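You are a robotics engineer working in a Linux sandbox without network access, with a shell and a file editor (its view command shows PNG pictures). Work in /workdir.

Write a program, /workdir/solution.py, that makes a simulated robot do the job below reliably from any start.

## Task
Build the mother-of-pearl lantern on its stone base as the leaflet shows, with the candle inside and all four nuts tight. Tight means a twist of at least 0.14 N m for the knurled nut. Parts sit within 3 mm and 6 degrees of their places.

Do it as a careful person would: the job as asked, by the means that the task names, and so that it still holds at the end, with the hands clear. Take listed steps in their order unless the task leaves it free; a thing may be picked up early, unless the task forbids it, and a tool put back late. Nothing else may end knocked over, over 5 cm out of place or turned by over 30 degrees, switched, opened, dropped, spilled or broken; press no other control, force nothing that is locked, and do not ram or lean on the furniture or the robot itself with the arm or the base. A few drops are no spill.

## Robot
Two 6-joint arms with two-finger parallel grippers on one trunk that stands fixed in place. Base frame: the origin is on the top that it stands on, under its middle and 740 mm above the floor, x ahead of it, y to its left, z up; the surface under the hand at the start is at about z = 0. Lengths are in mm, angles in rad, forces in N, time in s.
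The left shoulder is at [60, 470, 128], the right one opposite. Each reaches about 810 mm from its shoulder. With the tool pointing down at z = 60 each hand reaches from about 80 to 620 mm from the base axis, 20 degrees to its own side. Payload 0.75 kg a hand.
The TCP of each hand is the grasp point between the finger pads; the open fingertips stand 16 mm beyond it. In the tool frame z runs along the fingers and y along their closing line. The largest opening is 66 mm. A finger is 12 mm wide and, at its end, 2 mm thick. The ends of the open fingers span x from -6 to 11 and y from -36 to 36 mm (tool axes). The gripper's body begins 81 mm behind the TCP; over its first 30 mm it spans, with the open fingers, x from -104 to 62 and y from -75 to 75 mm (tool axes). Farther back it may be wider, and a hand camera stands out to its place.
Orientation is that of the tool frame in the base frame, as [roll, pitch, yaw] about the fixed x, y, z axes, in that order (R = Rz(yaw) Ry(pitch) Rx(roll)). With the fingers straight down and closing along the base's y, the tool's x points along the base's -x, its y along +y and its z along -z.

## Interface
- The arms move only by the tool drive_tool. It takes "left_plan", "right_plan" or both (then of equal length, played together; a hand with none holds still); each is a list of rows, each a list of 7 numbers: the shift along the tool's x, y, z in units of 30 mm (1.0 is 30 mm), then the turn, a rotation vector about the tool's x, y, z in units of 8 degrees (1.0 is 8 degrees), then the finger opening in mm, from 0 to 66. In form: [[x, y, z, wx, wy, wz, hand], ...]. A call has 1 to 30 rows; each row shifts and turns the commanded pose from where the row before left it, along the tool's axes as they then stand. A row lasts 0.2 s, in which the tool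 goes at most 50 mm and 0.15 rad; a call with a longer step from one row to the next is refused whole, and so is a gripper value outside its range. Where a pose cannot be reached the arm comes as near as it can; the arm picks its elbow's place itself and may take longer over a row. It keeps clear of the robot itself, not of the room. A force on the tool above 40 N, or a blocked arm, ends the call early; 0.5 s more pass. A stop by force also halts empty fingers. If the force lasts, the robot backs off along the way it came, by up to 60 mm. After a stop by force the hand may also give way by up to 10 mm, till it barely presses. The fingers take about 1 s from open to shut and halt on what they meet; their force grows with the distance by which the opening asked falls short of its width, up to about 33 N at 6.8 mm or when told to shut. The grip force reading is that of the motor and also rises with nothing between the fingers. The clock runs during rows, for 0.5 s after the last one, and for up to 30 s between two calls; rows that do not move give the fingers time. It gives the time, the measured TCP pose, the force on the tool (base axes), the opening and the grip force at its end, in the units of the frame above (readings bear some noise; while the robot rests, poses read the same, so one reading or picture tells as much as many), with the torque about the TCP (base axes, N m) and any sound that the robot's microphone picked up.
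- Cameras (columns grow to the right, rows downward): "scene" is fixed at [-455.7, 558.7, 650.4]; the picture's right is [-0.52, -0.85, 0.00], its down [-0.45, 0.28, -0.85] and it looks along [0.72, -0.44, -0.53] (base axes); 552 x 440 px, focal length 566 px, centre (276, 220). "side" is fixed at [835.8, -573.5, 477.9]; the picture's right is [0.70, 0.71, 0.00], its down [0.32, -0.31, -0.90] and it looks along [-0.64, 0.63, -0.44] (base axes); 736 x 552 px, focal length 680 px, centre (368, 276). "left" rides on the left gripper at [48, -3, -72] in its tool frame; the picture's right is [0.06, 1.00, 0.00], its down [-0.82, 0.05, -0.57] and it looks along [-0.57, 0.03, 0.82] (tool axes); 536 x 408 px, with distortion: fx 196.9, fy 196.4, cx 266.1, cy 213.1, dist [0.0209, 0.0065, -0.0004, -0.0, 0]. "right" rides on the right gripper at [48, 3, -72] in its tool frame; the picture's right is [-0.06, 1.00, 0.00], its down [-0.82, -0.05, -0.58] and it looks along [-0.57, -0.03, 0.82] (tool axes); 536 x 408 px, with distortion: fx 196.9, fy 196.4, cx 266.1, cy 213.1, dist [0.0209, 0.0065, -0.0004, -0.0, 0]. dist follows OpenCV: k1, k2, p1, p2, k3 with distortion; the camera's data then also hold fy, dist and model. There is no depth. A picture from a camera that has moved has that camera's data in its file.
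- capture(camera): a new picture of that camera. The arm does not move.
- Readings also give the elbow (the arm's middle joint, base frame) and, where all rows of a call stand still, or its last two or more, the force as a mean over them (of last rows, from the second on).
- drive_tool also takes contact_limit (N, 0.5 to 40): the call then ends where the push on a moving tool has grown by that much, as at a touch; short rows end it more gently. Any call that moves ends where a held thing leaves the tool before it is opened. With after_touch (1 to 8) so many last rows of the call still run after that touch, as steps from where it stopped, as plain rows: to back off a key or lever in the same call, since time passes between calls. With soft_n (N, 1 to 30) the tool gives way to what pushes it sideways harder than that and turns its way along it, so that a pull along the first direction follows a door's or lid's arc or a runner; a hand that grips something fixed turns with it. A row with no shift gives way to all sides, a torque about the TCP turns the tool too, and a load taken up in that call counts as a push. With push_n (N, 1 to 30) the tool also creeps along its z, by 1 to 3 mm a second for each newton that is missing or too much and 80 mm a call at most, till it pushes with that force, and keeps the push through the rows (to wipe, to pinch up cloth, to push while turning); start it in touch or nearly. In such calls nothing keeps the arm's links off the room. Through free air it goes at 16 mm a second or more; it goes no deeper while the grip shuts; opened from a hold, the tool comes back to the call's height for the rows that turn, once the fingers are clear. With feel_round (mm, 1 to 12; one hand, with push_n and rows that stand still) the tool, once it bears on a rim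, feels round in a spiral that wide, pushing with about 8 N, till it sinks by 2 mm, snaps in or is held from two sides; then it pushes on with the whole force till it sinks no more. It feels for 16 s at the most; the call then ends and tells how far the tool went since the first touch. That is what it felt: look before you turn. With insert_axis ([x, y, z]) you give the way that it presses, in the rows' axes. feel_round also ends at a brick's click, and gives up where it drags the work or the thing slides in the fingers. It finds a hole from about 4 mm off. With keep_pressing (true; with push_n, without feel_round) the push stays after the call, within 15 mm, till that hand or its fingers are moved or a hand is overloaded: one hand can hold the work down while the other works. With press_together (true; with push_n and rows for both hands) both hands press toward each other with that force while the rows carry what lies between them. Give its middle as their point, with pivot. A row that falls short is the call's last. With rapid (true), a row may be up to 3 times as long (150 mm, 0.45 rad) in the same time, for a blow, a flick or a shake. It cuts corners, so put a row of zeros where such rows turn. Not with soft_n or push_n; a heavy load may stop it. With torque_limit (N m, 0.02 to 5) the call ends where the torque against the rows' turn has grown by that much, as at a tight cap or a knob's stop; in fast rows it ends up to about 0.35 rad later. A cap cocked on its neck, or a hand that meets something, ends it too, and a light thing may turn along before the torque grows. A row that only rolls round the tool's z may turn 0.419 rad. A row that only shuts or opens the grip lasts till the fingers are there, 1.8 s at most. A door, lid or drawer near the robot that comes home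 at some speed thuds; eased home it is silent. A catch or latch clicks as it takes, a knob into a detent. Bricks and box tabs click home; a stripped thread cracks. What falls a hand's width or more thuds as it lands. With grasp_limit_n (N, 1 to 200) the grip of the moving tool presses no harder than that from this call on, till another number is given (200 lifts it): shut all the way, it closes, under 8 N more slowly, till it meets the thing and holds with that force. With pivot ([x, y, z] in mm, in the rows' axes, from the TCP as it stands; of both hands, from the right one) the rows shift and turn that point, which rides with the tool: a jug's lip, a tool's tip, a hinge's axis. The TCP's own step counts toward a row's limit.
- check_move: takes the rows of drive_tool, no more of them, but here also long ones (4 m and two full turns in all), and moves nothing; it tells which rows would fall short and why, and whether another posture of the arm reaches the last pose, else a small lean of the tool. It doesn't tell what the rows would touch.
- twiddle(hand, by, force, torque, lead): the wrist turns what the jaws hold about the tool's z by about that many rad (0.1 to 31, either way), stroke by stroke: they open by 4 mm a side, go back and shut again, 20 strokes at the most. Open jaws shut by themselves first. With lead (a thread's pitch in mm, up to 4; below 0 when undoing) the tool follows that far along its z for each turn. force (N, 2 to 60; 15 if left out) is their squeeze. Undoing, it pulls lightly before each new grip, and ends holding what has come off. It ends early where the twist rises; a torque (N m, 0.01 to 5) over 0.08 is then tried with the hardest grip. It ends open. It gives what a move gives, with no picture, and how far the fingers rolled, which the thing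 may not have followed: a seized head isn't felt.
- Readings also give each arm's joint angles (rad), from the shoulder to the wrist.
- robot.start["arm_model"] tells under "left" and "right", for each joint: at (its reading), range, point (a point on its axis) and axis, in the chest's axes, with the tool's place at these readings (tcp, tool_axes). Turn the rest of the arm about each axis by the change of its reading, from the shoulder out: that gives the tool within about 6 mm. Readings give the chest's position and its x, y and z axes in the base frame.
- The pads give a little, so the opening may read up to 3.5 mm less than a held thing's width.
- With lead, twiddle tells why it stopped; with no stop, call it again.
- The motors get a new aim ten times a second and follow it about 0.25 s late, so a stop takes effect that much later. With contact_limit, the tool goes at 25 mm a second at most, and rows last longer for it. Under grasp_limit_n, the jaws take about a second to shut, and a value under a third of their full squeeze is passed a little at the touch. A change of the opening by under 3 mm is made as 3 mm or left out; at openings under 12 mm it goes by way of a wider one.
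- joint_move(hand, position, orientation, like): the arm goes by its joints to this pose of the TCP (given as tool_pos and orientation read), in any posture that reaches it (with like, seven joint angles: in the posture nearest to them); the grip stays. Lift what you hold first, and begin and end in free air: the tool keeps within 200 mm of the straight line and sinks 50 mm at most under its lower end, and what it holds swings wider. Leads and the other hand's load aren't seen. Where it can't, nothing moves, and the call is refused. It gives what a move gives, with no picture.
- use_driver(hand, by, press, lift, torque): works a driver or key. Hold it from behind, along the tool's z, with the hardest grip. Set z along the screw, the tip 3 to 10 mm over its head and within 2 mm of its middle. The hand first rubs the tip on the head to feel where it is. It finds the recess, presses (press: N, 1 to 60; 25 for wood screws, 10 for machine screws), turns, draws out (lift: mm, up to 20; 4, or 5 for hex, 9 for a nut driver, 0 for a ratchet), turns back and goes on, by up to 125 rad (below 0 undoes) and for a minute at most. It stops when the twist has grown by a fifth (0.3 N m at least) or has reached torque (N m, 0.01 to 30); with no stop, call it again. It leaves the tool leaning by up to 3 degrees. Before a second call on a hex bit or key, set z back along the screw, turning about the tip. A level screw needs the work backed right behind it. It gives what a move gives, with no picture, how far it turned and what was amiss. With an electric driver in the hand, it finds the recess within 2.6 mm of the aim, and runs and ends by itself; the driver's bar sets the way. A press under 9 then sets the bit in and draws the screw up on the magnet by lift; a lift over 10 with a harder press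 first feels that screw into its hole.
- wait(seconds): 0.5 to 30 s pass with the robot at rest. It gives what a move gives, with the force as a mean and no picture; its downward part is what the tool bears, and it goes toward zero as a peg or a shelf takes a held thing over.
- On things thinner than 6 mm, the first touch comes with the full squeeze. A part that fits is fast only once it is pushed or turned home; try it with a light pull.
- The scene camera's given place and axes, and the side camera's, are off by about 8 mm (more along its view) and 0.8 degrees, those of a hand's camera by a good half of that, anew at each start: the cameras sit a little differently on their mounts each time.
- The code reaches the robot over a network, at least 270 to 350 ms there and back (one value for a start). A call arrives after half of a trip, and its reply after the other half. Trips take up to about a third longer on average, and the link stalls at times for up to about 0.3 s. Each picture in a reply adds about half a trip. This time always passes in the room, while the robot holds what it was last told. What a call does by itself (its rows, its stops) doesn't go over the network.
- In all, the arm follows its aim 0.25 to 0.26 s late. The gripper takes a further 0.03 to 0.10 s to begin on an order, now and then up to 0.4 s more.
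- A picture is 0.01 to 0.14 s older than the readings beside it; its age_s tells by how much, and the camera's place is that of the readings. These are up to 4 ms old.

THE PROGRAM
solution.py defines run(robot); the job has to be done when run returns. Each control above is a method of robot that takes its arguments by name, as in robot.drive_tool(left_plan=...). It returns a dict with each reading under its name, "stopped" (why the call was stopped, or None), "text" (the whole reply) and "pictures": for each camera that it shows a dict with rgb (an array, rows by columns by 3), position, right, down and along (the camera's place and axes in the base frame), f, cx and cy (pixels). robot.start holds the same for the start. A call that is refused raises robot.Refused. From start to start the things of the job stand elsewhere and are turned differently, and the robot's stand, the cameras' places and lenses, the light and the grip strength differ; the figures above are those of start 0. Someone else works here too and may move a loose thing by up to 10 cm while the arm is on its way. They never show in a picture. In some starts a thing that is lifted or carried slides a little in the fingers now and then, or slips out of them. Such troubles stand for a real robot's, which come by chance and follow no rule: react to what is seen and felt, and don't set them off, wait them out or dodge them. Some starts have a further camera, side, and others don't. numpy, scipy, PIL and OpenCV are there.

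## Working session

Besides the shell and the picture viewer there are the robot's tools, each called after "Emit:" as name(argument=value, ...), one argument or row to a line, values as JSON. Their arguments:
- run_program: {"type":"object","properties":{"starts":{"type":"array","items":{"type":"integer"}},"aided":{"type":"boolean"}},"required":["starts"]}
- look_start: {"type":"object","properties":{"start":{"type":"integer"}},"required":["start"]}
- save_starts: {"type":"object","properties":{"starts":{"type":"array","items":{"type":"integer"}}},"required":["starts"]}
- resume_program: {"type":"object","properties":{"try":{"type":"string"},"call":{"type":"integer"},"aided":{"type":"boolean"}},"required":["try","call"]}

Start 0 reads:
time_s: 0.0
left_tool_pos: [333.8, 120.3, 270.5]
left_orientation: [3.131, -0.007, -3.141]
left_ft_force: [0.2, 0.4, -0.2]
left_torque: [0.06, -0.02, 0.02]
left_opening: 66.1
left_finger_force: 0.1
left_joint angles: [0.906, 0.346, 0.0, 0.955, 0.0, 1.854, 0.906]
left_elbow: [156.9, 346.0, 389.9]
right_tool_pos: [330.9, -126.3, 223.4]
right_orientation: [-3.131, -0.009, -3.14]
right_ft_force: [0.3, 0.5, -0.4]
right_torque: [0.02, -0.01, 0.0]
right_opening: 66.1
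right_finger_force: 0.1
right_joint angles: [0.904, 0.284, 0.0, 1.208, 0.0, 1.663, 0.901]
right_elbow: [147.0, -359.1, 399.0]
chest position: [0.1, -0.1, 128.0]
chest axes: [[1.0, -0.0002, 0.0], [0.0002, 1.0, 0.0], [0.0, 0.0, 1.0]]
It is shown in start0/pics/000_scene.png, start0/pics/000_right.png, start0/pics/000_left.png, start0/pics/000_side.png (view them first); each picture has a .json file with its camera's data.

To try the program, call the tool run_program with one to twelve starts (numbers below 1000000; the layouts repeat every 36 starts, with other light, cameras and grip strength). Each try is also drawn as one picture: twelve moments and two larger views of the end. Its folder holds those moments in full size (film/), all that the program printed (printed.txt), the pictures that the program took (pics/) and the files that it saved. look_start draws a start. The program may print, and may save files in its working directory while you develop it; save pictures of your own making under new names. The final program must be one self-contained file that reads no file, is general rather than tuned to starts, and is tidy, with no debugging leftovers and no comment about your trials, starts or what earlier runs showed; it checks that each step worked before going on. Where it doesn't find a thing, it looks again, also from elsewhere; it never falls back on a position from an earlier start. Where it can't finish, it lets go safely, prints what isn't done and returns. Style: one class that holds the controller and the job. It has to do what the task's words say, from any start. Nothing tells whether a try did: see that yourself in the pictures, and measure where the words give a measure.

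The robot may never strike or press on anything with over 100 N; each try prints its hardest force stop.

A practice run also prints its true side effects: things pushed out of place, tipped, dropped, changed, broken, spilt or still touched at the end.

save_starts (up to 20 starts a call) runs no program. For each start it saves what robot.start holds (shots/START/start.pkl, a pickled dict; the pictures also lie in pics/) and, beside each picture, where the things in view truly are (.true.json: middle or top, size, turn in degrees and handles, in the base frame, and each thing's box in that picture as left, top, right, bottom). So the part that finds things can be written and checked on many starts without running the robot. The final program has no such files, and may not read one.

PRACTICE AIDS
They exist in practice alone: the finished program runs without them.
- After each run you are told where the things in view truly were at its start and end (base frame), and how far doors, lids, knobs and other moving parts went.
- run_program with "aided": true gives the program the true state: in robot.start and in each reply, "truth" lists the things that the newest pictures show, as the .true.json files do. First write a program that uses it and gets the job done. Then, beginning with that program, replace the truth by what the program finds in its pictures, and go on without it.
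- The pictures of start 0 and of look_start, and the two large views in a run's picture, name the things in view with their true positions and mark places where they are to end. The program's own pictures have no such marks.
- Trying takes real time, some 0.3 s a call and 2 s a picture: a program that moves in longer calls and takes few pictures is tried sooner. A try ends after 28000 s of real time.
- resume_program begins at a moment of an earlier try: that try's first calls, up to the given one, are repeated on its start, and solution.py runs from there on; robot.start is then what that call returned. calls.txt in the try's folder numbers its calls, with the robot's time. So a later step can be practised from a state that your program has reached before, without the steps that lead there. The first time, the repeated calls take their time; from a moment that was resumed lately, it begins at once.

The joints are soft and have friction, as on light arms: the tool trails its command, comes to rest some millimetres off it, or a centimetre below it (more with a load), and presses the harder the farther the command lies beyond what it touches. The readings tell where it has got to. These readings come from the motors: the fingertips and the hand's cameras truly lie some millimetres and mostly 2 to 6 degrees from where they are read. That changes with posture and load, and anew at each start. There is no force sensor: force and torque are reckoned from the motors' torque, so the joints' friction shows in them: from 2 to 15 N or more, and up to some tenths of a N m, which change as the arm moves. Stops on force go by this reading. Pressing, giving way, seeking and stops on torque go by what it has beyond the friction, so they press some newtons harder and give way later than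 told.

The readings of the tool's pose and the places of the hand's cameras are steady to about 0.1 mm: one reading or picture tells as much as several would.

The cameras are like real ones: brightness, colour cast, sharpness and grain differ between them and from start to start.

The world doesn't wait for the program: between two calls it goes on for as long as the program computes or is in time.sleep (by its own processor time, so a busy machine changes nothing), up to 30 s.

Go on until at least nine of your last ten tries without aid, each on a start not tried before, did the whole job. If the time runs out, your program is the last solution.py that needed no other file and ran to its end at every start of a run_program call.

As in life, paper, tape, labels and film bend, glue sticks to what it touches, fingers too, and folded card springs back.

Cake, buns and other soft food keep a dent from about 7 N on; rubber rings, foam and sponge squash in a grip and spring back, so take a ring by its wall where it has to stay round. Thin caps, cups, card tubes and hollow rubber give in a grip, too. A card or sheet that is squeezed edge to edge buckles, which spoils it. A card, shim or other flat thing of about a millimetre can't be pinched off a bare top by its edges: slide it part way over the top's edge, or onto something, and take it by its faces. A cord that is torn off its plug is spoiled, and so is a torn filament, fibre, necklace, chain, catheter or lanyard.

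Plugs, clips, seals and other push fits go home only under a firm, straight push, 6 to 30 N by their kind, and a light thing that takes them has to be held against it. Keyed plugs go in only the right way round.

```bash
cd /workdir; ls -laR . | head -60; nproc; free -g; python3 -V; python3 -c "import numpy, scipy, cv2, PIL; print(numpy.__version__, scipy.__version__, cv2.__version__, PIL.__version__)"
```

```text
.:
total 16
drwxr-xr-x  4 agent agent 4096 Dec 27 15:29 .
drwxr-xr-x 22 root  root  4096 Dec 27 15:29 ..
drwxr-xr-x  2 agent agent 4096 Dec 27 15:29 pics
drwxr-xr-x  3 agent agent 4096 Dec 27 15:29 start0

./pics:
total 8
drwxr-xr-x 2 agent agent 4096 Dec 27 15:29 .
drwxr-xr-x 4 agent agent 4096 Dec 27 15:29 ..

./start0:
total 12
drwxr-xr-x 3 agent agent 4096 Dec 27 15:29 .
drwxr-xr-x 4 agent agent 4096 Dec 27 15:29 ..
drwxr-xr-x 2 agent agent 4096 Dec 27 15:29 pics

./start0/pics:
total 1708
drwxr-xr-x 2 agent agent   4096 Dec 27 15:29 .
drwxr-xr-x 3 agent agent   4096 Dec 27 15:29 ..
-rw-r--r-- 1 agent agent    271 Jan  1  1970 000_left.json
-rw-r--r-- 1 agent agent 362468 Jan  1  1970 000_left.png
-rw-r--r-- 1 agent agent    271 Jan  1  1970 000_right.json
-rw-r--r-- 1 agent agent 328010 Jan  1  1970 000_right.png
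-rw-r--r-- 1 agent agent    197 Jan  1  1970 000_scene.json
-rw-r--r-- 1 agent agent 424572 Jan  1  1970 000_scene.png
-rw-r--r-- 1 agent agent    195 Jan  1  1970 000_side.json
-rw-r--r-- 1 agent agent 599219 Jan  1  1970 000_side.png
2
               total        used        free      shared  buff/cache   available
Mem:               3           0           3           0           0           3
Swap:              0           0           0
Python 3.13.15
2.3.5 1.16.1 4.12.0 12.3.0
```

View /workdir/start0/pics/000_scene.png

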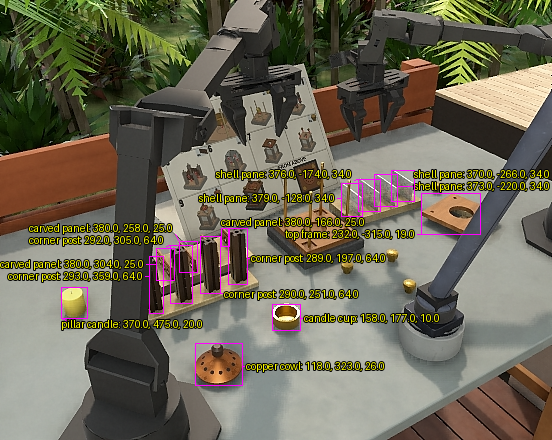

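View /workdir/start0/pics/000_side.png

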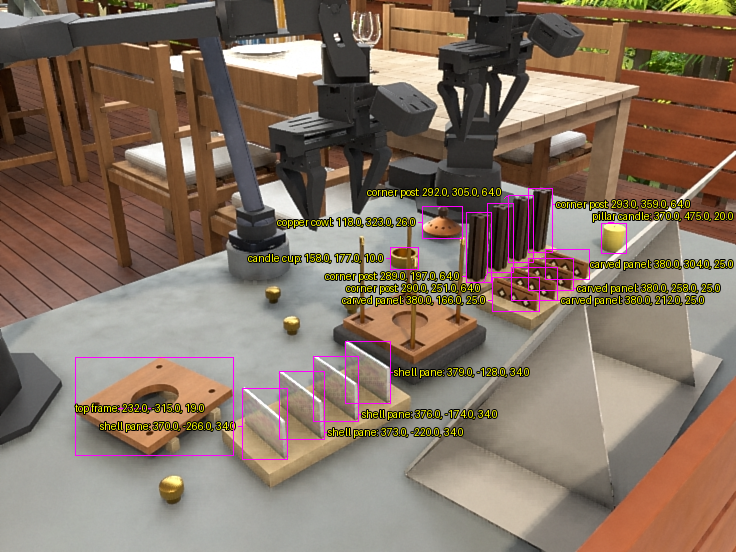

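View /workdir/start0/pics/000_left.png

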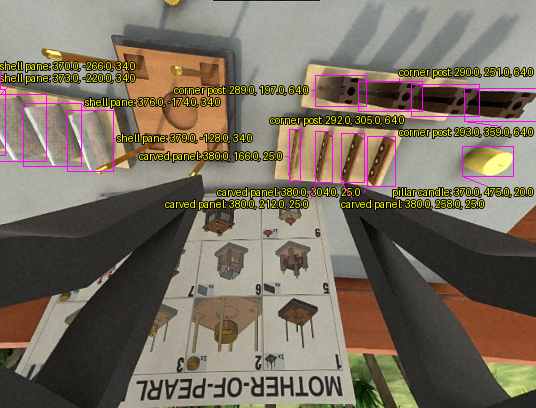

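View /workdir/start0/pics/000_right.png

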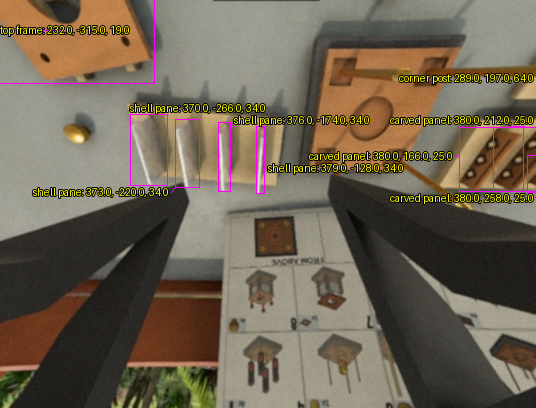

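Emit:
save_starts(
  starts=[0,1,2,3,4,5,6,7,8,9,10,11,12,13,14,15,16,17,18,19],
)

```text
shots/0: start.pkl, pics/000_scene.true.json, pics/000_right.true.json, pics/000_left.true.json, pics/000_side.true.json
shots/1: start.pkl, pics/000_scene.true.json, pics/000_right.true.json, pics/000_left.true.json, pics/000_side.true.json
shots/2: start.pkl, pics/000_scene.true.json, pics/000_right.true.json, pics/000_left.true.json, pics/000_side.true.json
shots/3: start.pkl, pics/000_scene.true.json, pics/000_right.true.json, pics/000_left.true.json, pics/000_side.true.json
shots/4: start.pkl, pics/000_scene.true.json, pics/000_right.true.json, pics/000_left.true.json, pics/000_side.true.json
shots/5: start.pkl, pics/000_scene.true.json, pics/000_right.true.json, pics/000_left.true.json, pics/000_side.true.json
shots/6: start.pkl, pics/000_scene.true.json, pics/000_right.true.json, pics/000_left.true.json, pics/000_side.true.json
shots/7: start.pkl, pics/000_scene.true.json, pics/000_right.true.json, pics/000_left.true.json, pics/000_side.true.json
shots/8: start.pkl, pics/000_scene.true.json, pics/000_right.true.json, pics/000_left.true.json, pics/000_side.true.json
shots/9: start.pkl, pics/000_scene.true.json, pics/000_right.true.json, pics/000_left.true.json, pics/000_side.true.json
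shots/10: start.pkl, pics/000_scene.true.json, pics/000_right.true.json, pics/000_left.true.json, pics/000_side.true.json
shots/11: start.pkl, pics/000_scene.true.json, pics/000_right.true.json, pics/000_left.true.json, pics/000_side.true.json
shots/12: start.pkl, pics/000_scene.true.json, pics/000_right.true.json, pics/000_left.true.json, pics/000_side.true.json
shots/13: start.pkl, pics/000_scene.true.json, pics/000_right.true.json, pics/000_left.true.json, pics/000_side.true.json
shots/14: start.pkl, pics/000_scene.true.json, pics/000_right.true.json, pics/000_left.true.json, pics/000_side.true.json
shots/15: start.pkl, pics/000_scene.true.json, pics/000_right.true.json, pics/000_left.true.json, pics/000_side.true.json
shots/16: start.pkl, pics/000_scene.true.json, pics/000_right.true.json, pics/000_left.true.json, pics/000_side.true.json
shots/17: start.pkl, pics/000_scene.true.json, pics/000_right.true.json, pics/000_left.true.json, pics/000_side.true.json
shots/18: start.pkl, pics/000_scene.true.json, pics/000_right.true.json, pics/000_left.true.json, pics/000_side.true.json
shots/19: start.pkl, pics/000_scene.true.json, pics/000_right.true.json, pics/000_left.true.json, pics/000_side.true.json
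```

```bash
cd /workdir; cat start0/pics/*.json; ls -R shots | head -40
```

```text
{"position": [287.2, 116.0, 342.0], "right": [-0.0594, 0.9982, 0.0107], "down": [0.8215, 0.0428, 0.5686], "along": [0.5671, 0.0426, -0.8226], "f": 196.9, "cx": 266.1, "cy": 213.1, "fy": 196.4, "dist": [0.0209, 0.0065, -0.0004, -0.0, 0], "model": "radial", "age_s": 0.095}{"position": [283.9, -122.4, 295.8], "right": [0.0572, 0.9983, -0.0108], "down": [0.8221, -0.041, 0.5679], "along": [0.5665, -0.0412, -0.8231], "f": 196.9, "cx": 266.1, "cy": 213.1, "fy": 196.4, "dist": [0.0209, 0.0065, -0.0004, -0.0, 0], "model": "radial", "age_s": 0.1}{"position": [-455.7, 558.7, 650.4], "right": [-0.5201, -0.8541, 0.0], "down": [-0.4524, 0.2755, -0.8482], "along": [0.7245, -0.4412, -0.5297], "f": 566.2, "cx": 276.0, "cy": 220.0, "age_s": 0.081}{"position": [835.8, -573.5, 477.9], "right": [0.7002, 0.7139, 0.0], "down": [0.3173, -0.3112, -0.8958], "along": [-0.6395, 0.6273, -0.4444], "f": 679.8, "cx": 368.0, "cy": 276.0, "age_s": 0.074}shots:
0
1
10
11
12
13
14
15
16
17
18
19
2
3
4
5
6
7
8
9

shots/0:
pics
start.pkl

shots/0/pics:
000_left.json
000_left.png
000_left.true.json
000_right.json
000_right.png
000_right.true.json
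000_scene.json
000_scene.png
000_scene.true.json
000_side.json
000_side.png
000_side.true.json
```

Emit:
save_starts(
  starts=[20,21,22,23,24,25,26,27,28,29,30,31,32,33,34,35],
)

```text
shots/20: start.pkl, pics/000_scene.true.json, pics/000_right.true.json, pics/000_left.true.json, pics/000_side.true.json
shots/21: start.pkl, pics/000_scene.true.json, pics/000_right.true.json, pics/000_left.true.json, pics/000_side.true.json
shots/22: start.pkl, pics/000_scene.true.json, pics/000_right.true.json, pics/000_left.true.json, pics/000_side.true.json
shots/23: start.pkl, pics/000_scene.true.json, pics/000_right.true.json, pics/000_left.true.json, pics/000_side.true.json
shots/24: start.pkl, pics/000_scene.true.json, pics/000_right.true.json, pics/000_left.true.json, pics/000_side.true.json
shots/25: start.pkl, pics/000_scene.true.json, pics/000_right.true.json, pics/000_left.true.json, pics/000_side.true.json
shots/26: start.pkl, pics/000_scene.true.json, pics/000_right.true.json, pics/000_left.true.json, pics/000_side.true.json
shots/27: start.pkl, pics/000_scene.true.json, pics/000_right.true.json, pics/000_left.true.json, pics/000_side.true.json
shots/28: start.pkl, pics/000_scene.true.json, pics/000_right.true.json, pics/000_left.true.json, pics/000_side.true.json
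shots/29: start.pkl, pics/000_scene.true.json, pics/000_right.true.json, pics/000_left.true.json, pics/000_side.true.json
shots/30: start.pkl, pics/000_scene.true.json, pics/000_right.true.json, pics/000_left.true.json, pics/000_side.true.json
shots/31: start.pkl, pics/000_scene.true.json, pics/000_right.true.json, pics/000_left.true.json, pics/000_side.true.json
shots/32: start.pkl, pics/000_scene.true.json, pics/000_right.true.json, pics/000_left.true.json, pics/000_side.true.json
shots/33: start.pkl, pics/000_scene.true.json, pics/000_right.true.json, pics/000_left.true.json, pics/000_side.true.json
shots/34: start.pkl, pics/000_scene.true.json, pics/000_right.true.json, pics/000_left.true.json, pics/000_side.true.json
shots/35: start.pkl, pics/000_scene.true.json, pics/000_right.true.json, pics/000_left.true.json, pics/000_side.true.json
```

```bash
cd /workdir; cat shots/0/pics/000_side.true.json; echo; python3 -c "
import pickle
d=pickle.load(open('shots/0/start.pkl','rb'))
for k,v in d.items():
    if k=='pictures':
        for c,p in v.items(): print(c,{a:(b if a!='rgb' else b.shape) for a,b in p.items()})
    else: print(k,':',v)
"
```

```text
{"time_s": 0.0, "things": [{"name": "candle cup", "centre": [158.0, 177.0, 10.0], "size": [46.0, 46.0, 20.0], "yaw": -43.0, "tilt": 0, "foot_top_z": [0.0, 20.0], "box": [390, 247, 418, 269]}, {"name": "pillar candle", "centre": [370.0, 475.0, 20.0], "size": [36.0, 36.0, 40.0], "yaw": -20.0, "tilt": 0, "foot_top_z": [0.0, 40.0], "box": [601, 223, 626, 253]}, {"name": "corner post", "centre": [293.0, 359.0, 64.0], "size": [22.0, 22.0, 104.0], "yaw": -91.0, "tilt": 0, "foot_top_z": [12.0, 116.0], "box": [528, 188, 552, 252]}, {"name": "corner post", "centre": [292.0, 305.0, 64.0], "size": [22.0, 22.0, 104.0], "yaw": -91.0,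 "tilt": 0, "foot_top_z": [12.0, 116.0], "box": [508, 195, 533, 262]}, {"name": "corner post", "centre": [290.0, 251.0, 64.0], "size": [22.0, 22.0, 104.0], "yaw": -91.0, "tilt": 0, "foot_top_z": [12.0, 116.0], "box": [487, 203, 513, 272]}, {"name": "corner post", "centre": [289.0, 197.0, 64.0], "size": [22.0, 22.0, 104.0], "yaw": -91.0, "tilt": 0, "foot_top_z": [12.0, 116.0], "box": [466, 212, 491, 282]}, {"name": "carved panel", "centre": [380.0, 304.0, 25.0], "size": [72.0, 4.0, 40.0], "yaw": 0.0, "tilt": 0, "foot_top_z": [5.0, 45.0], "box": [545, 249, 589, 279]}, {"name": "carved panel", "centre": [380.0, 258.0, 25.0], "size": [72.0, 4.0, 40.0], "yaw": 0.0, "tilt": 0, "foot_top_z": [5.0, 45.0], "box": [528, 258, 573, 290]}, {"name": "carved panel", "centre": [380.0, 212.0, 25.0], "size": [72.0, 4.0, 40.0], "yaw": 0.0, "tilt": 0, "foot_top_z": [5.0, 45.0], "box": [511, 267, 557, 300]}, {"name": "carved panel", "centre": [380.0, 166.0, 25.0], "size": [72.0, 4.0, 40.0], "yaw": 0.0, "tilt": 0, "foot_top_z": [5.0, 45.0], "box": [492, 277, 539, 311]}, {"name": "shell pane", "centre": [379.0, -128.0, 34.0], "size": [72.0, 4.0, 58.0], "yaw": -4.0, "tilt": 0, "foot_top_z": [5.0, 63.0], "box": [345, 341, 390, 403]}, {"name": "shell pane", "centre": [376.0, -174.0, 34.0], "size": [72.0, 4.0, 58.0], "yaw": -4.0, "tilt": 0, "foot_top_z": [5.0, 63.0], "box": [313, 356, 358, 421]}, {"name": "shell pane", "centre": [373.0, -220.0, 34.0], "size": [72.0, 4.0, 58.0], "yaw": -4.0, "tilt": 0, "foot_top_z": [5.0, 63.0], "box": [279, 371, 324, 439]}, {"name": "shell pane", "centre": [370.0, -266.0, 34.0], "size": [72.0, 4.0, 58.0], "yaw": -4.0, "tilt": 0, "foot_top_z": [5.0, 63.0], "box": [242, 388, 287, 459]}, {"name": "top frame", "centre": [232.0, -315.0, 19.0], "size": [120.0, 120.0, 10.0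], "yaw": -79.0, "tilt": 0, "foot_top_z": [14.0, 24.0], "box": [75, 357, 233, 455]}, {"name": "copper cowl", "centre": [118.0, 323.0, 26.0], "size": [72.0, 72.0, 51.0], "yaw": 162.0, "tilt": 0, "foot_top_z": [0.0, 51.0], "box": [422, 206, 462, 238]}]}
stopped : None
text : time_s: 0.0
left_tool_pos: [333.8, 120.3, 270.5]
left_orientation: [3.131, -0.007, -3.141]
left_ft_force: [0.2, 0.4, -0.2]
left_torque: [0.06, -0.02, 0.02]
left_opening: 66.1
left_finger_force: 0.1
left_joint angles: [0.906, 0.346, 0.0, 0.955, 0.0, 1.854, 0.906]
left_elbow: [156.9, 346.0, 389.9]
right_tool_pos: [330.9, -126.3, 223.4]
right_orientation: [-3.131, -0.009, -3.14]
right_ft_force: [0.3, 0.5, -0.4]
right_torque: [0.02, -0.01, 0.0]
right_opening: 66.1
right_finger_force: 0.1
right_joint angles: [0.904, 0.284, 0.0, 1.208, 0.0, 1.663, 0.901]
right_elbow: [147.0, -359.1, 399.0]
chest position: [0.1, -0.1, 128.0]
chest axes: [[1.0, -0.0002, 0.0], [0.0002, 1.0, 0.0], [0.0, 0.0, 1.0]]
time_s : 0.0
left_tool_pos : [333.8, 120.3, 270.5]
left_orientation : [3.131, -0.007, -3.141]
left_ft_force : [0.2, 0.4, -0.2]
left_torque : [0.06, -0.02, 0.02]
left_opening : 66.1
left_finger_force : 0.1
left_joint angles : [0.906, 0.346, 0.0, 0.955, 0.0, 1.854, 0.906]
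left_elbow : [156.9, 346.0, 389.9]
right_tool_pos : [330.9, -126.3, 223.4]
right_orientation : [-3.131, -0.009, -3.14]
right_ft_force : [0.3, 0.5, -0.4]
right_torque : [0.02, -0.01, 0.0]
right_opening : 66.1
right_finger_force : 0.1
right_joint angles : [0.904, 0.284, 0.0, 1.208, 0.0, 1.663, 0.901]
right_elbow : [147.0, -359.1, 399.0]
chest position : [0.1, -0.1, 128.0]
chest axes : [[1.0, -0.0002, 0.0], [0.0002, 1.0, 0.0], [0.0, 0.0, 1.0]]
scene {'position': array([-455.7,  558.7,  650.4]), 'right': array([-0.5201, -0.8541,  0.    ]), 'down': array([-0.4524,  0.2755, -0.8482]), 'along': array([ 0.7245, -0.4412, -0.5297]), 'f': 566.2, 'cx': 276.0, 'cy': 220.0, 'age_s': 0.081, 'rgb': (440, 552, 3)}
right {'position': array([ 283.9, -122.4,  295.8]), 'right': array([ 0.0572,  0.9983, -0.0108]), 'down': array([ 0.8221, -0.041 ,  0.5679]), 'along': array([ 0.5665, -0.0412, -0.8231]), 'f': 196.9, 'cx': 266.1, 'cy': 213.1, 'fy': 196.4, 'dist': array([ 0.0209,  0.0065, -0.0004, -0.    ,  0.    ]), 'model': 'radial', 'age_s': 0.1, 'rgb': (408, 536, 3)}
left {'position': array([287.2, 116. , 342. ]), 'right': array([-0.0594,  0.9982,  0.0107]), 'down': array([0.8215, 0.0428, 0.5686]), 'along': array([ 0.5671,  0.0426, -0.8226]), 'f': 196.9, 'cx': 266.1, 'cy': 213.1, 'fy': 196.4, 'dist': array([ 0.0209,  0.0065, -0.0004, -0.    ,  0.    ]), 'model': 'radial', 'age_s': 0.095, 'rgb': (408, 536, 3)}
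side {'position': array([ 835.8, -573.5,  477.9]), 'right': array([0.7002, 0.7139, 0.    ]), 'down': array([ 0.3173, -0.3112, -0.8958]), 'along': array([-0.6395,  0.6273, -0.4444]), 'f': 679.8, 'cx': 368.0, 'cy': 276.0, 'age_s': 0.074, 'rgb': (552, 736, 3)}
arm_model : {'left': {'at': [0.90652, 0.34505, 0.0, 0.95522, 0.0, 1.85424, 0.9053], 'range': [[-3.05433, 3.05433], [-1.81514, 1.22173], [0.0, 0.0], [0.03491, 3.10669], [-3.05433, 3.05433], [-1.8326, 2.19911], [-3.05433, 3.05433]], 'point': [[60.0, 470.0, -48.0], [60.0, 470.0, 0.0], [60.0, 470.0, 0.0], [157.1, 346.0, 262.2], [275.9, 194.2, 315.6], [335.3, 118.3, 342.4], [334.5, 119.4, 237.6]], 'axis': [[0.0, 0.0, -1.0], [0.7874, 0.6165, 0.0], [0.0, 0.0, 0.0], [0.7874, 0.6165, 0.0], [-0.5941, 0.7587, -0.2672], [0.7874, 0.6165, 0.0001], [0.008, -0.0103, 0.9999]], 'slides': [False, False, False, False, False, False, False], 'tcp': [333.8, 120.4, 142.6], 'tool_axes': [[-1.0, 0.0003, 0.0072], [0.0004, 0.9999, 0.0103], [-0.0072, 0.0103, -0.9999]]}, 'right': {'at': [0.90338, 0.28414, 0.0, 1.20759, 0.0007, 1.66347, 0.90024], 'range': [[-3.05433, 3.05433], [-1.81514, 1.22173], [0.0, 0.0], [0.03491, 3.10669], [-3.05433, 3.05433], [-1.8326, 2.19911], [-3.05433, 3.05433]], 'point': [[60.0, -470.0, -48.0], [60.0, -470.0, 0.0], [60.0, -470.0, 0.0], [147.4, -359.0, 271.3], [270.8, -202.4, 287.1], [332.5, -124.1, 295.0], [331.6, -125.2, 190.3]], 'axis': [[0.0, 0.0, 1.0], [-0.7854, 0.6189, 0.0], [0.0, 0.0, 0.0], [-0.7854, 0.6189, 0.0], [0.617, 0.783, 0.079], [-0.7855, 0.6189, 0.0008], [-0.009, -0.0102, -0.9999]], 'slides': [False, False, False, False, False, False, False], 'tcp': [330.8, -126.2, 95.3], 'tool_axes': [[-1.0, -0.0025, 0.0083], [-0.0026, 0.9999, -0.0102], [-0.0082, -0.0102, -0.9999]]}}
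```

```bash
cd /workdir; mkdir -p tmp; cat > show.py <<'EOF'
import sys, cv2
# show.py in out scale [x0 y0 x1 y1] [rot]
a=sys.argv
im=cv2.imread(a[1]); s=float(a[3])
if len(a)>=8:
    x0,y0,x1,y1=map(int,a[4:8]); im=im[y0:y1,x0:x1]
if a[-1]=='rot': im=im[::-1,::-1]
im=cv2.resize(im,None,fx=s,fy=s,interpolation=cv2.INTER_CUBIC)
cv2.imwrite(a[2],im)
EOF
python3 show.py shots/0/pics/000_scene.png tmp/a.png 2.6
python3 show.py shots/0/pics/000_side.png tmp/b.png 2
python3 - <<'EOF'
import json,glob,os
for s in range(36):
    T={}
    for f in glob.glob(f'shots/{s}/pics/*.true.json'):
        for t in json.load(open(f))['things']:
            T[(t['name'],tuple(t.get('centre',t.get('top',[]))))]=t
    print(s, os.path.exists(f'shots/{s}/pics/000_side.png'), '; '.join(f"{k[0].split()[-1]} {int(k[1][0])},{int(k[1][1])},{int(t['yaw'])}" for k,t in sorted(T.items())))
EOF
```

```text
0 True cup 158,177,-43; panel 380,166,0; panel 380,212,0; panel 380,258,0; panel 380,304,0; cowl 118,323,162; post 289,197,-91; post 290,251,-91; post 292,305,-91; post 293,359,-91; candle 370,475,-20; pane 370,-266,-4; pane 373,-220,-4; pane 376,-174,-4; pane 379,-128,-4; frame 232,-315,-79
1 True cup 185,268,-63; panel 392,196,3; panel 394,150,3; panel 397,104,3; panel 399,58,3; cowl 444,361,-27; post 268,39,-95; post 273,93,-95; post 277,147,-95; post 282,200,-95; candle 153,101,-179; pane 381,-228,7; pane 386,-274,7; pane 392,-320,7; pane 397,-365,7; frame 419,-531,-96
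2 True cup 133,236,-132; panel 323,268,14; panel 334,224,14; panel 345,179,14; panel 356,134,14; cowl 370,389,-59; post 227,242,-89; post 228,188,-89; post 230,134,-89; post 231,80,-89; candle 393,59,-98; pane 296,-218,12; pane 306,-263,12; pane 315,-308,12; pane 324,-353,12; frame 303,-510,-66
3 True cup 48,279,143; panel 377,165,4; panel 380,119,4; panel 384,73,4; panel 387,27,4; cowl 502,362,-140; post 256,265,-86; post 259,211,-86; post 263,157,-86; post 267,103,-86; candle 99,151,-115; pane 380,-276,6; pane 385,-322,6; pane 390,-367,6; pane 395,-413,6; frame 337,-540,-95
4 True cup 488,282,-90; panel 366,82,-4; panel 368,128,-4; panel 371,173,-4; panel 374,219,-4; cowl 170,329,72; post 262,73,-94; post 265,126,-94; post 269,180,-94; post 272,234,-94; candle 71,118,5; pane 301,-410,-12; pane 311,-365,-12; pane 321,-320,-12; pane 330,-275,-12; frame 362,-524,-90
5 True cup 294,365,12; panel 411,222,1; panel 411,268,1; panel 412,176,1; panel 413,130,1; cowl 484,454,101; post 102,131,-124; post 132,176,-124; post 162,221,-124; post 192,265,-124; candle 186,365,-4; pane 391,-132,16; pane 403,-176,16; pane 416,-220,16; pane 428,-265,16; frame 355,-459,-122
6 True cup 376,374,36; panel 335,106,-4; panel 338,152,-4; panel 341,198,-4; panel 344,244,-4; cowl 212,381,-89; post 218,240,-84; post 224,186,-84; post 230,132,-84; post 236,79,-84; candle 47,103,22; pane 278,-215,18; pane 292,-259,18; pane 306,-303,18; pane 320,-347,18; frame 334,-463,-89
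7 True cup 184,255,-113; panel 306,243,5; panel 310,198,5; panel 314,152,5; panel 318,106,5; cowl 514,214,-155; post 117,13,-111; post 136,63,-111; post 155,114,-111; post 174,164,-111; candle 139,342,43; pane 354,-229,1; pane 355,-275,1; pane 356,-321,1; pane 357,-367,1; frame 355,-550,-69
8 True cup 337,364,104; panel 353,125,-6; panel 358,171,-6; panel 363,216,-6; panel 368,262,-6; cowl 468,401,-155; post 144,253,-81; post 153,200,-81; post 162,146,-81; post 171,93,-81; candle 543,279,-25; pane 409,-277,0; pane 409,-231,0; pane 409,-185,0; pane 409,-139,0; frame 407,-428,-105
9 True cup 545,190,-47; panel 325,261,2; panel 327,215,2; panel 328,169,2; panel 330,123,2; cowl 298,457,-5; post 177,99,-104; post 190,151,-104; post 203,204,-104; post 216,256,-104; candle 209,344,-102; pane 366,-308,0; pane 367,-262,0; pane 367,-216,0; pane 367,-170,0; frame 430,-461,-90
10 True cup 158,152,-96; panel 375,199,-5; panel 379,245,-5; panel 382,291,-5; panel 386,337,-5; cowl 532,370,73; post 250,289,-79; post 260,236,-79; post 271,183,-79; post 281,130,-79; candle 246,483,159; pane 380,-294,0; pane 380,-248,0; pane 380,-202,0; pane 380,-156,0; frame 206,-330,-112
11 True cup 102,339,84; panel 334,260,7; panel 340,215,7; panel 346,169,7; panel 352,123,7; cowl 333,390,-94; post 41,240,-53; post 74,197,-53; post 106,154,-53; post 138,110,-53; candle 530,155,-123; pane 300,-217,2; pane 301,-263,2; pane 303,-309,2; pane 305,-355,2; frame 306,-508,-67
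12 True cup 327,513,-45; panel 340,358,1; panel 340,404,1; panel 341,312,1; panel 342,266,1; cowl 566,521,82; post 189,236,-109; post 206,287,-109; post 224,338,-109; post 241,389,-109; candle 326,613,119; pane 358,-171,-7; pane 363,-125,-7; pane 369,-79,-7; pane 374,-34,-7; frame 210,-288,-77
13 True cup 61,155,61; panel 376,311,4; panel 379,265,4; panel 382,219,4; panel 385,173,4; cowl 259,439,94; post 255,185,-92; post 257,239,-92; post 259,293,-92; post 261,347,-92; candle 412,470,-2; pane 354,-306,-17; pane 368,-262,-17; pane 381,-218,-17; pane 394,-174,-17; frame 320,-420,-90
14 True cup 299,341,-5; panel 293,170,6; panel 298,125,6; panel 303,79,6; panel 309,33,6; cowl 451,250,-166; post 135,27,-106; post 150,78,-106; post 165,130,-106; post 180,182,-106; candle 408,36,-4; pane 376,-219,5; pane 380,-265,5; pane 383,-311,5; pane 387,-356,5; frame 317,-528,-68
15 True cup 258,400,51; panel 386,232,0; panel 386,278,0; panel 387,140,0; panel 387,186,0; cowl 356,443,152; post 243,145,-104; post 255,197,-104; post 268,250,-104; post 281,302,-104; candle 492,359,-39; pane 357,-130,14; pane 368,-174,14; pane 379,-219,14; pane 391,-263,14; frame 360,-437,-68
16 True cup 199,422,-23; panel 394,211,-3; panel 397,257,-3; panel 400,303,-3; panel 403,349,-3; cowl 401,467,43; post 292,173,-91; post 292,227,-91; post 293,281,-91; post 293,335,-91; candle 38,133,-26; pane 337,-264,-33; pane 362,-225,-33; pane 387,-187,-33; pane 412,-148,-33; frame 319,-449,-100
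17 True cup 259,407,-163; panel 387,267,10; panel 395,221,10; panel 403,176,10; panel 410,130,10; cowl 547,402,152; post 274,145,-96; post 280,199,-96; post 285,253,-96; post 290,306,-96; candle 112,168,-26; pane 348,-262,-3; pane 350,-216,-3; pane 353,-170,-3; pane 356,-124,-3; frame 395,-449,-53
18 True cup 491,417,124; panel 380,266,0; panel 380,312,0; panel 380,358,0; panel 380,404,0; cowl 379,516,30; post 258,462,-81; post 267,409,-81; post 276,356,-81; post 285,303,-81; candle 157,227,-122; pane 387,-108,0; pane 387,-62,0; pane 387,-16,0; pane 388,-154,0; frame 243,-347,-71
19 True cup 70,241,143; panel 383,200,12; panel 392,155,12; panel 402,110,12; panel 411,65,12; cowl 609,174,-71; post 272,64,-95; post 277,118,-95; post 281,172,-95; post 286,226,-95; candle 302,343,169; pane 274,-382,-5; pane 278,-336,-5; pane 281,-290,-5; pane 285,-244,-5; frame 281,-533,-96
20 True cup 230,409,-156; panel 349,274,2; panel 351,229,2; panel 353,183,2; panel 355,137,2; cowl 341,370,-55; post 144,106,-111; post 163,157,-111; post 182,207,-111; post 201,258,-111; candle 506,274,-133; pane 341,-163,19; pane 356,-206,19; pane 371,-250,19; pane 386,-293,19; frame 248,-436,-77
21 True cup 155,279,53; panel 380,233,0; panel 380,279,0; panel 381,141,0; panel 381,187,0; cowl 317,488,31; post 271,124,-91; post 272,178,-91; post 273,232,-91; post 275,286,-91; candle 538,355,-162; pane 310,-132,2; pane 312,-178,2; pane 313,-224,2; pane 315,-270,2; frame 424,-444,-93
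22 True cup 144,249,139; panel 368,282,0; panel 369,144,0; panel 369,190,0; panel 369,236,0; cowl 605,222,86; post 256,295,-87; post 259,241,-87; post 262,187,-87; post 265,134,-87; candle 184,68,36; pane 345,-313,-3; pane 348,-267,-3; pane 350,-221,-3; pane 353,-175,-3; frame 260,-490,-85
23 True cup 180,377,-43; panel 378,305,6; panel 383,259,6; panel 388,213,6; panel 393,168,6; cowl 503,445,-41; post 172,213,-78; post 183,160,-78; post 195,107,-78; post 206,54,-78; candle 333,473,-43; pane 368,-285,-2; pane 370,-239,-2; pane 372,-193,-2; pane 374,-147,-2; frame 293,-468,-94
24 True cup 480,296,-68; panel 355,156,-3; panel 357,202,-3; panel 360,248,-3; panel 362,294,-3; cowl 422,421,27; post 177,327,-64; post 200,278,-64; post 224,229,-64; post 247,181,-64; candle 331,516,-89; pane 381,-124,3; pane 384,-170,3; pane 386,-216,3; pane 388,-262,3; frame 434,-437,-88
25 True cup 321,352,-12; panel 287,160,10; panel 295,114,10; panel 304,69,10; panel 312,24,10; cowl 160,344,96; post 99,107,-60; post 126,60,-60; post 153,13,-60; post 181,-33,-60; candle 188,208,2; pane 358,-247,13; pane 368,-292,13; pane 378,-336,13; pane 388,-381,13; frame 282,-528,-62
26 True cup 205,328,111; panel 361,28,-9; panel 368,73,-9; panel 375,119,-9; panel 382,164,-9; cowl 393,297,106; post 216,34,-97; post 223,87,-97; post 230,141,-97; post 237,194,-97; candle 528,214,-82; pane 389,-402,-13; pane 400,-357,-13; pane 410,-312,-13; pane 421,-268,-13; frame 318,-536,-95
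27 True cup 348,396,-27; panel 325,266,22; panel 342,223,22; panel 359,181,22; panel 377,138,22; cowl 503,304,42; post 217,342,-85; post 221,288,-85; post 225,234,-85; post 230,180,-85; candle 385,475,13; pane 401,-165,9; pane 408,-211,9; pane 415,-256,9; pane 422,-302,9; frame 233,-381,-86
28 True cup 74,233,86; panel 339,208,3; panel 342,162,3; panel 344,116,3; panel 347,70,3; cowl 434,417,-95; post 219,288,-86; post 223,235,-86; post 227,181,-86; post 231,127,-86; candle 145,150,-116; pane 328,-351,-14; pane 339,-307,-14; pane 351,-262,-14; pane 362,-218,-14; frame 373,-505,-64
29 True cup 203,461,65; panel 387,281,4; panel 391,235,4; panel 394,190,4; panel 398,144,4; cowl 520,396,12; post 264,197,-92; post 266,251,-92; post 267,305,-92; post 269,359,-92; candle 131,230,68; pane 391,-292,-7; pane 397,-246,-7; pane 402,-200,-7; pane 408,-155,-7; frame 319,-415,-71
30 True cup 504,355,-73; panel 445,86,-2; panel 447,132,-2; panel 449,177,-2; panel 451,223,-2; cowl 271,437,-52; post 247,220,-81; post 256,167,-81; post 265,113,-81; post 273,60,-81; candle 170,37,-100; pane 383,-229,9; pane 391,-274,9; pane 398,-320,9; pane 406,-365,9; frame 303,-504,-75
31 True cup 221,371,142; panel 295,130,-6; panel 301,175,-6; panel 306,221,-6; panel 311,267,-6; cowl 508,377,-156; post 199,71,-92; post 201,125,-92; post 203,179,-92; post 205,232,-92; candle 551,226,-12; pane 311,-309,-2; pane 312,-263,-2; pane 314,-217,-2; pane 315,-171,-2; frame 356,-424,-92
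32 True cup 603,268,113; panel 381,136,-4; panel 385,182,-4; panel 388,228,-4; panel 392,274,-4; cowl 249,473,-56; post 248,177,-104; post 261,230,-104; post 274,282,-104; post 287,334,-104; candle 153,236,91; pane 334,-290,-26; pane 354,-249,-26; pane 374,-207,-26; pane 395,-166,-26; frame 415,-444,-97
33 True cup 135,355,-97; panel 371,61,-8; panel 377,107,-8; panel 383,152,-8; panel 389,198,-8; cowl 441,347,43; post 246,200,-89; post 246,254,-89; post 247,146,-89; post 248,92,-89; candle 147,25,-95; pane 380,-407,-6; pane 386,-361,-6; pane 391,-316,-6; pane 396,-270,-6; frame 284,-546,-115
34 True cup 298,160,172; panel 413,166,5; panel 417,120,5; panel 422,74,5; panel 426,29,5; cowl 174,319,-135; post 141,156,-75; post 155,104,-75; post 169,52,-75; post 182,-1,-75; candle 544,232,22; pane 418,-400,-6; pane 423,-354,-6; pane 427,-308,-6; pane 432,-262,-6; frame 377,-566,-99
35 True cup 213,31,-177; panel 393,155,-1; panel 394,201,-1; panel 395,247,-1; panel 396,293,-1; cowl 70,133,176; post 278,321,-87; post 281,267,-87; post 284,213,-87; post 287,159,-87; candle 480,247,105; pane 367,-215,10; pane 375,-260,10; pane 382,-306,10; pane 390,-351,10; frame 325,-478,-105
```

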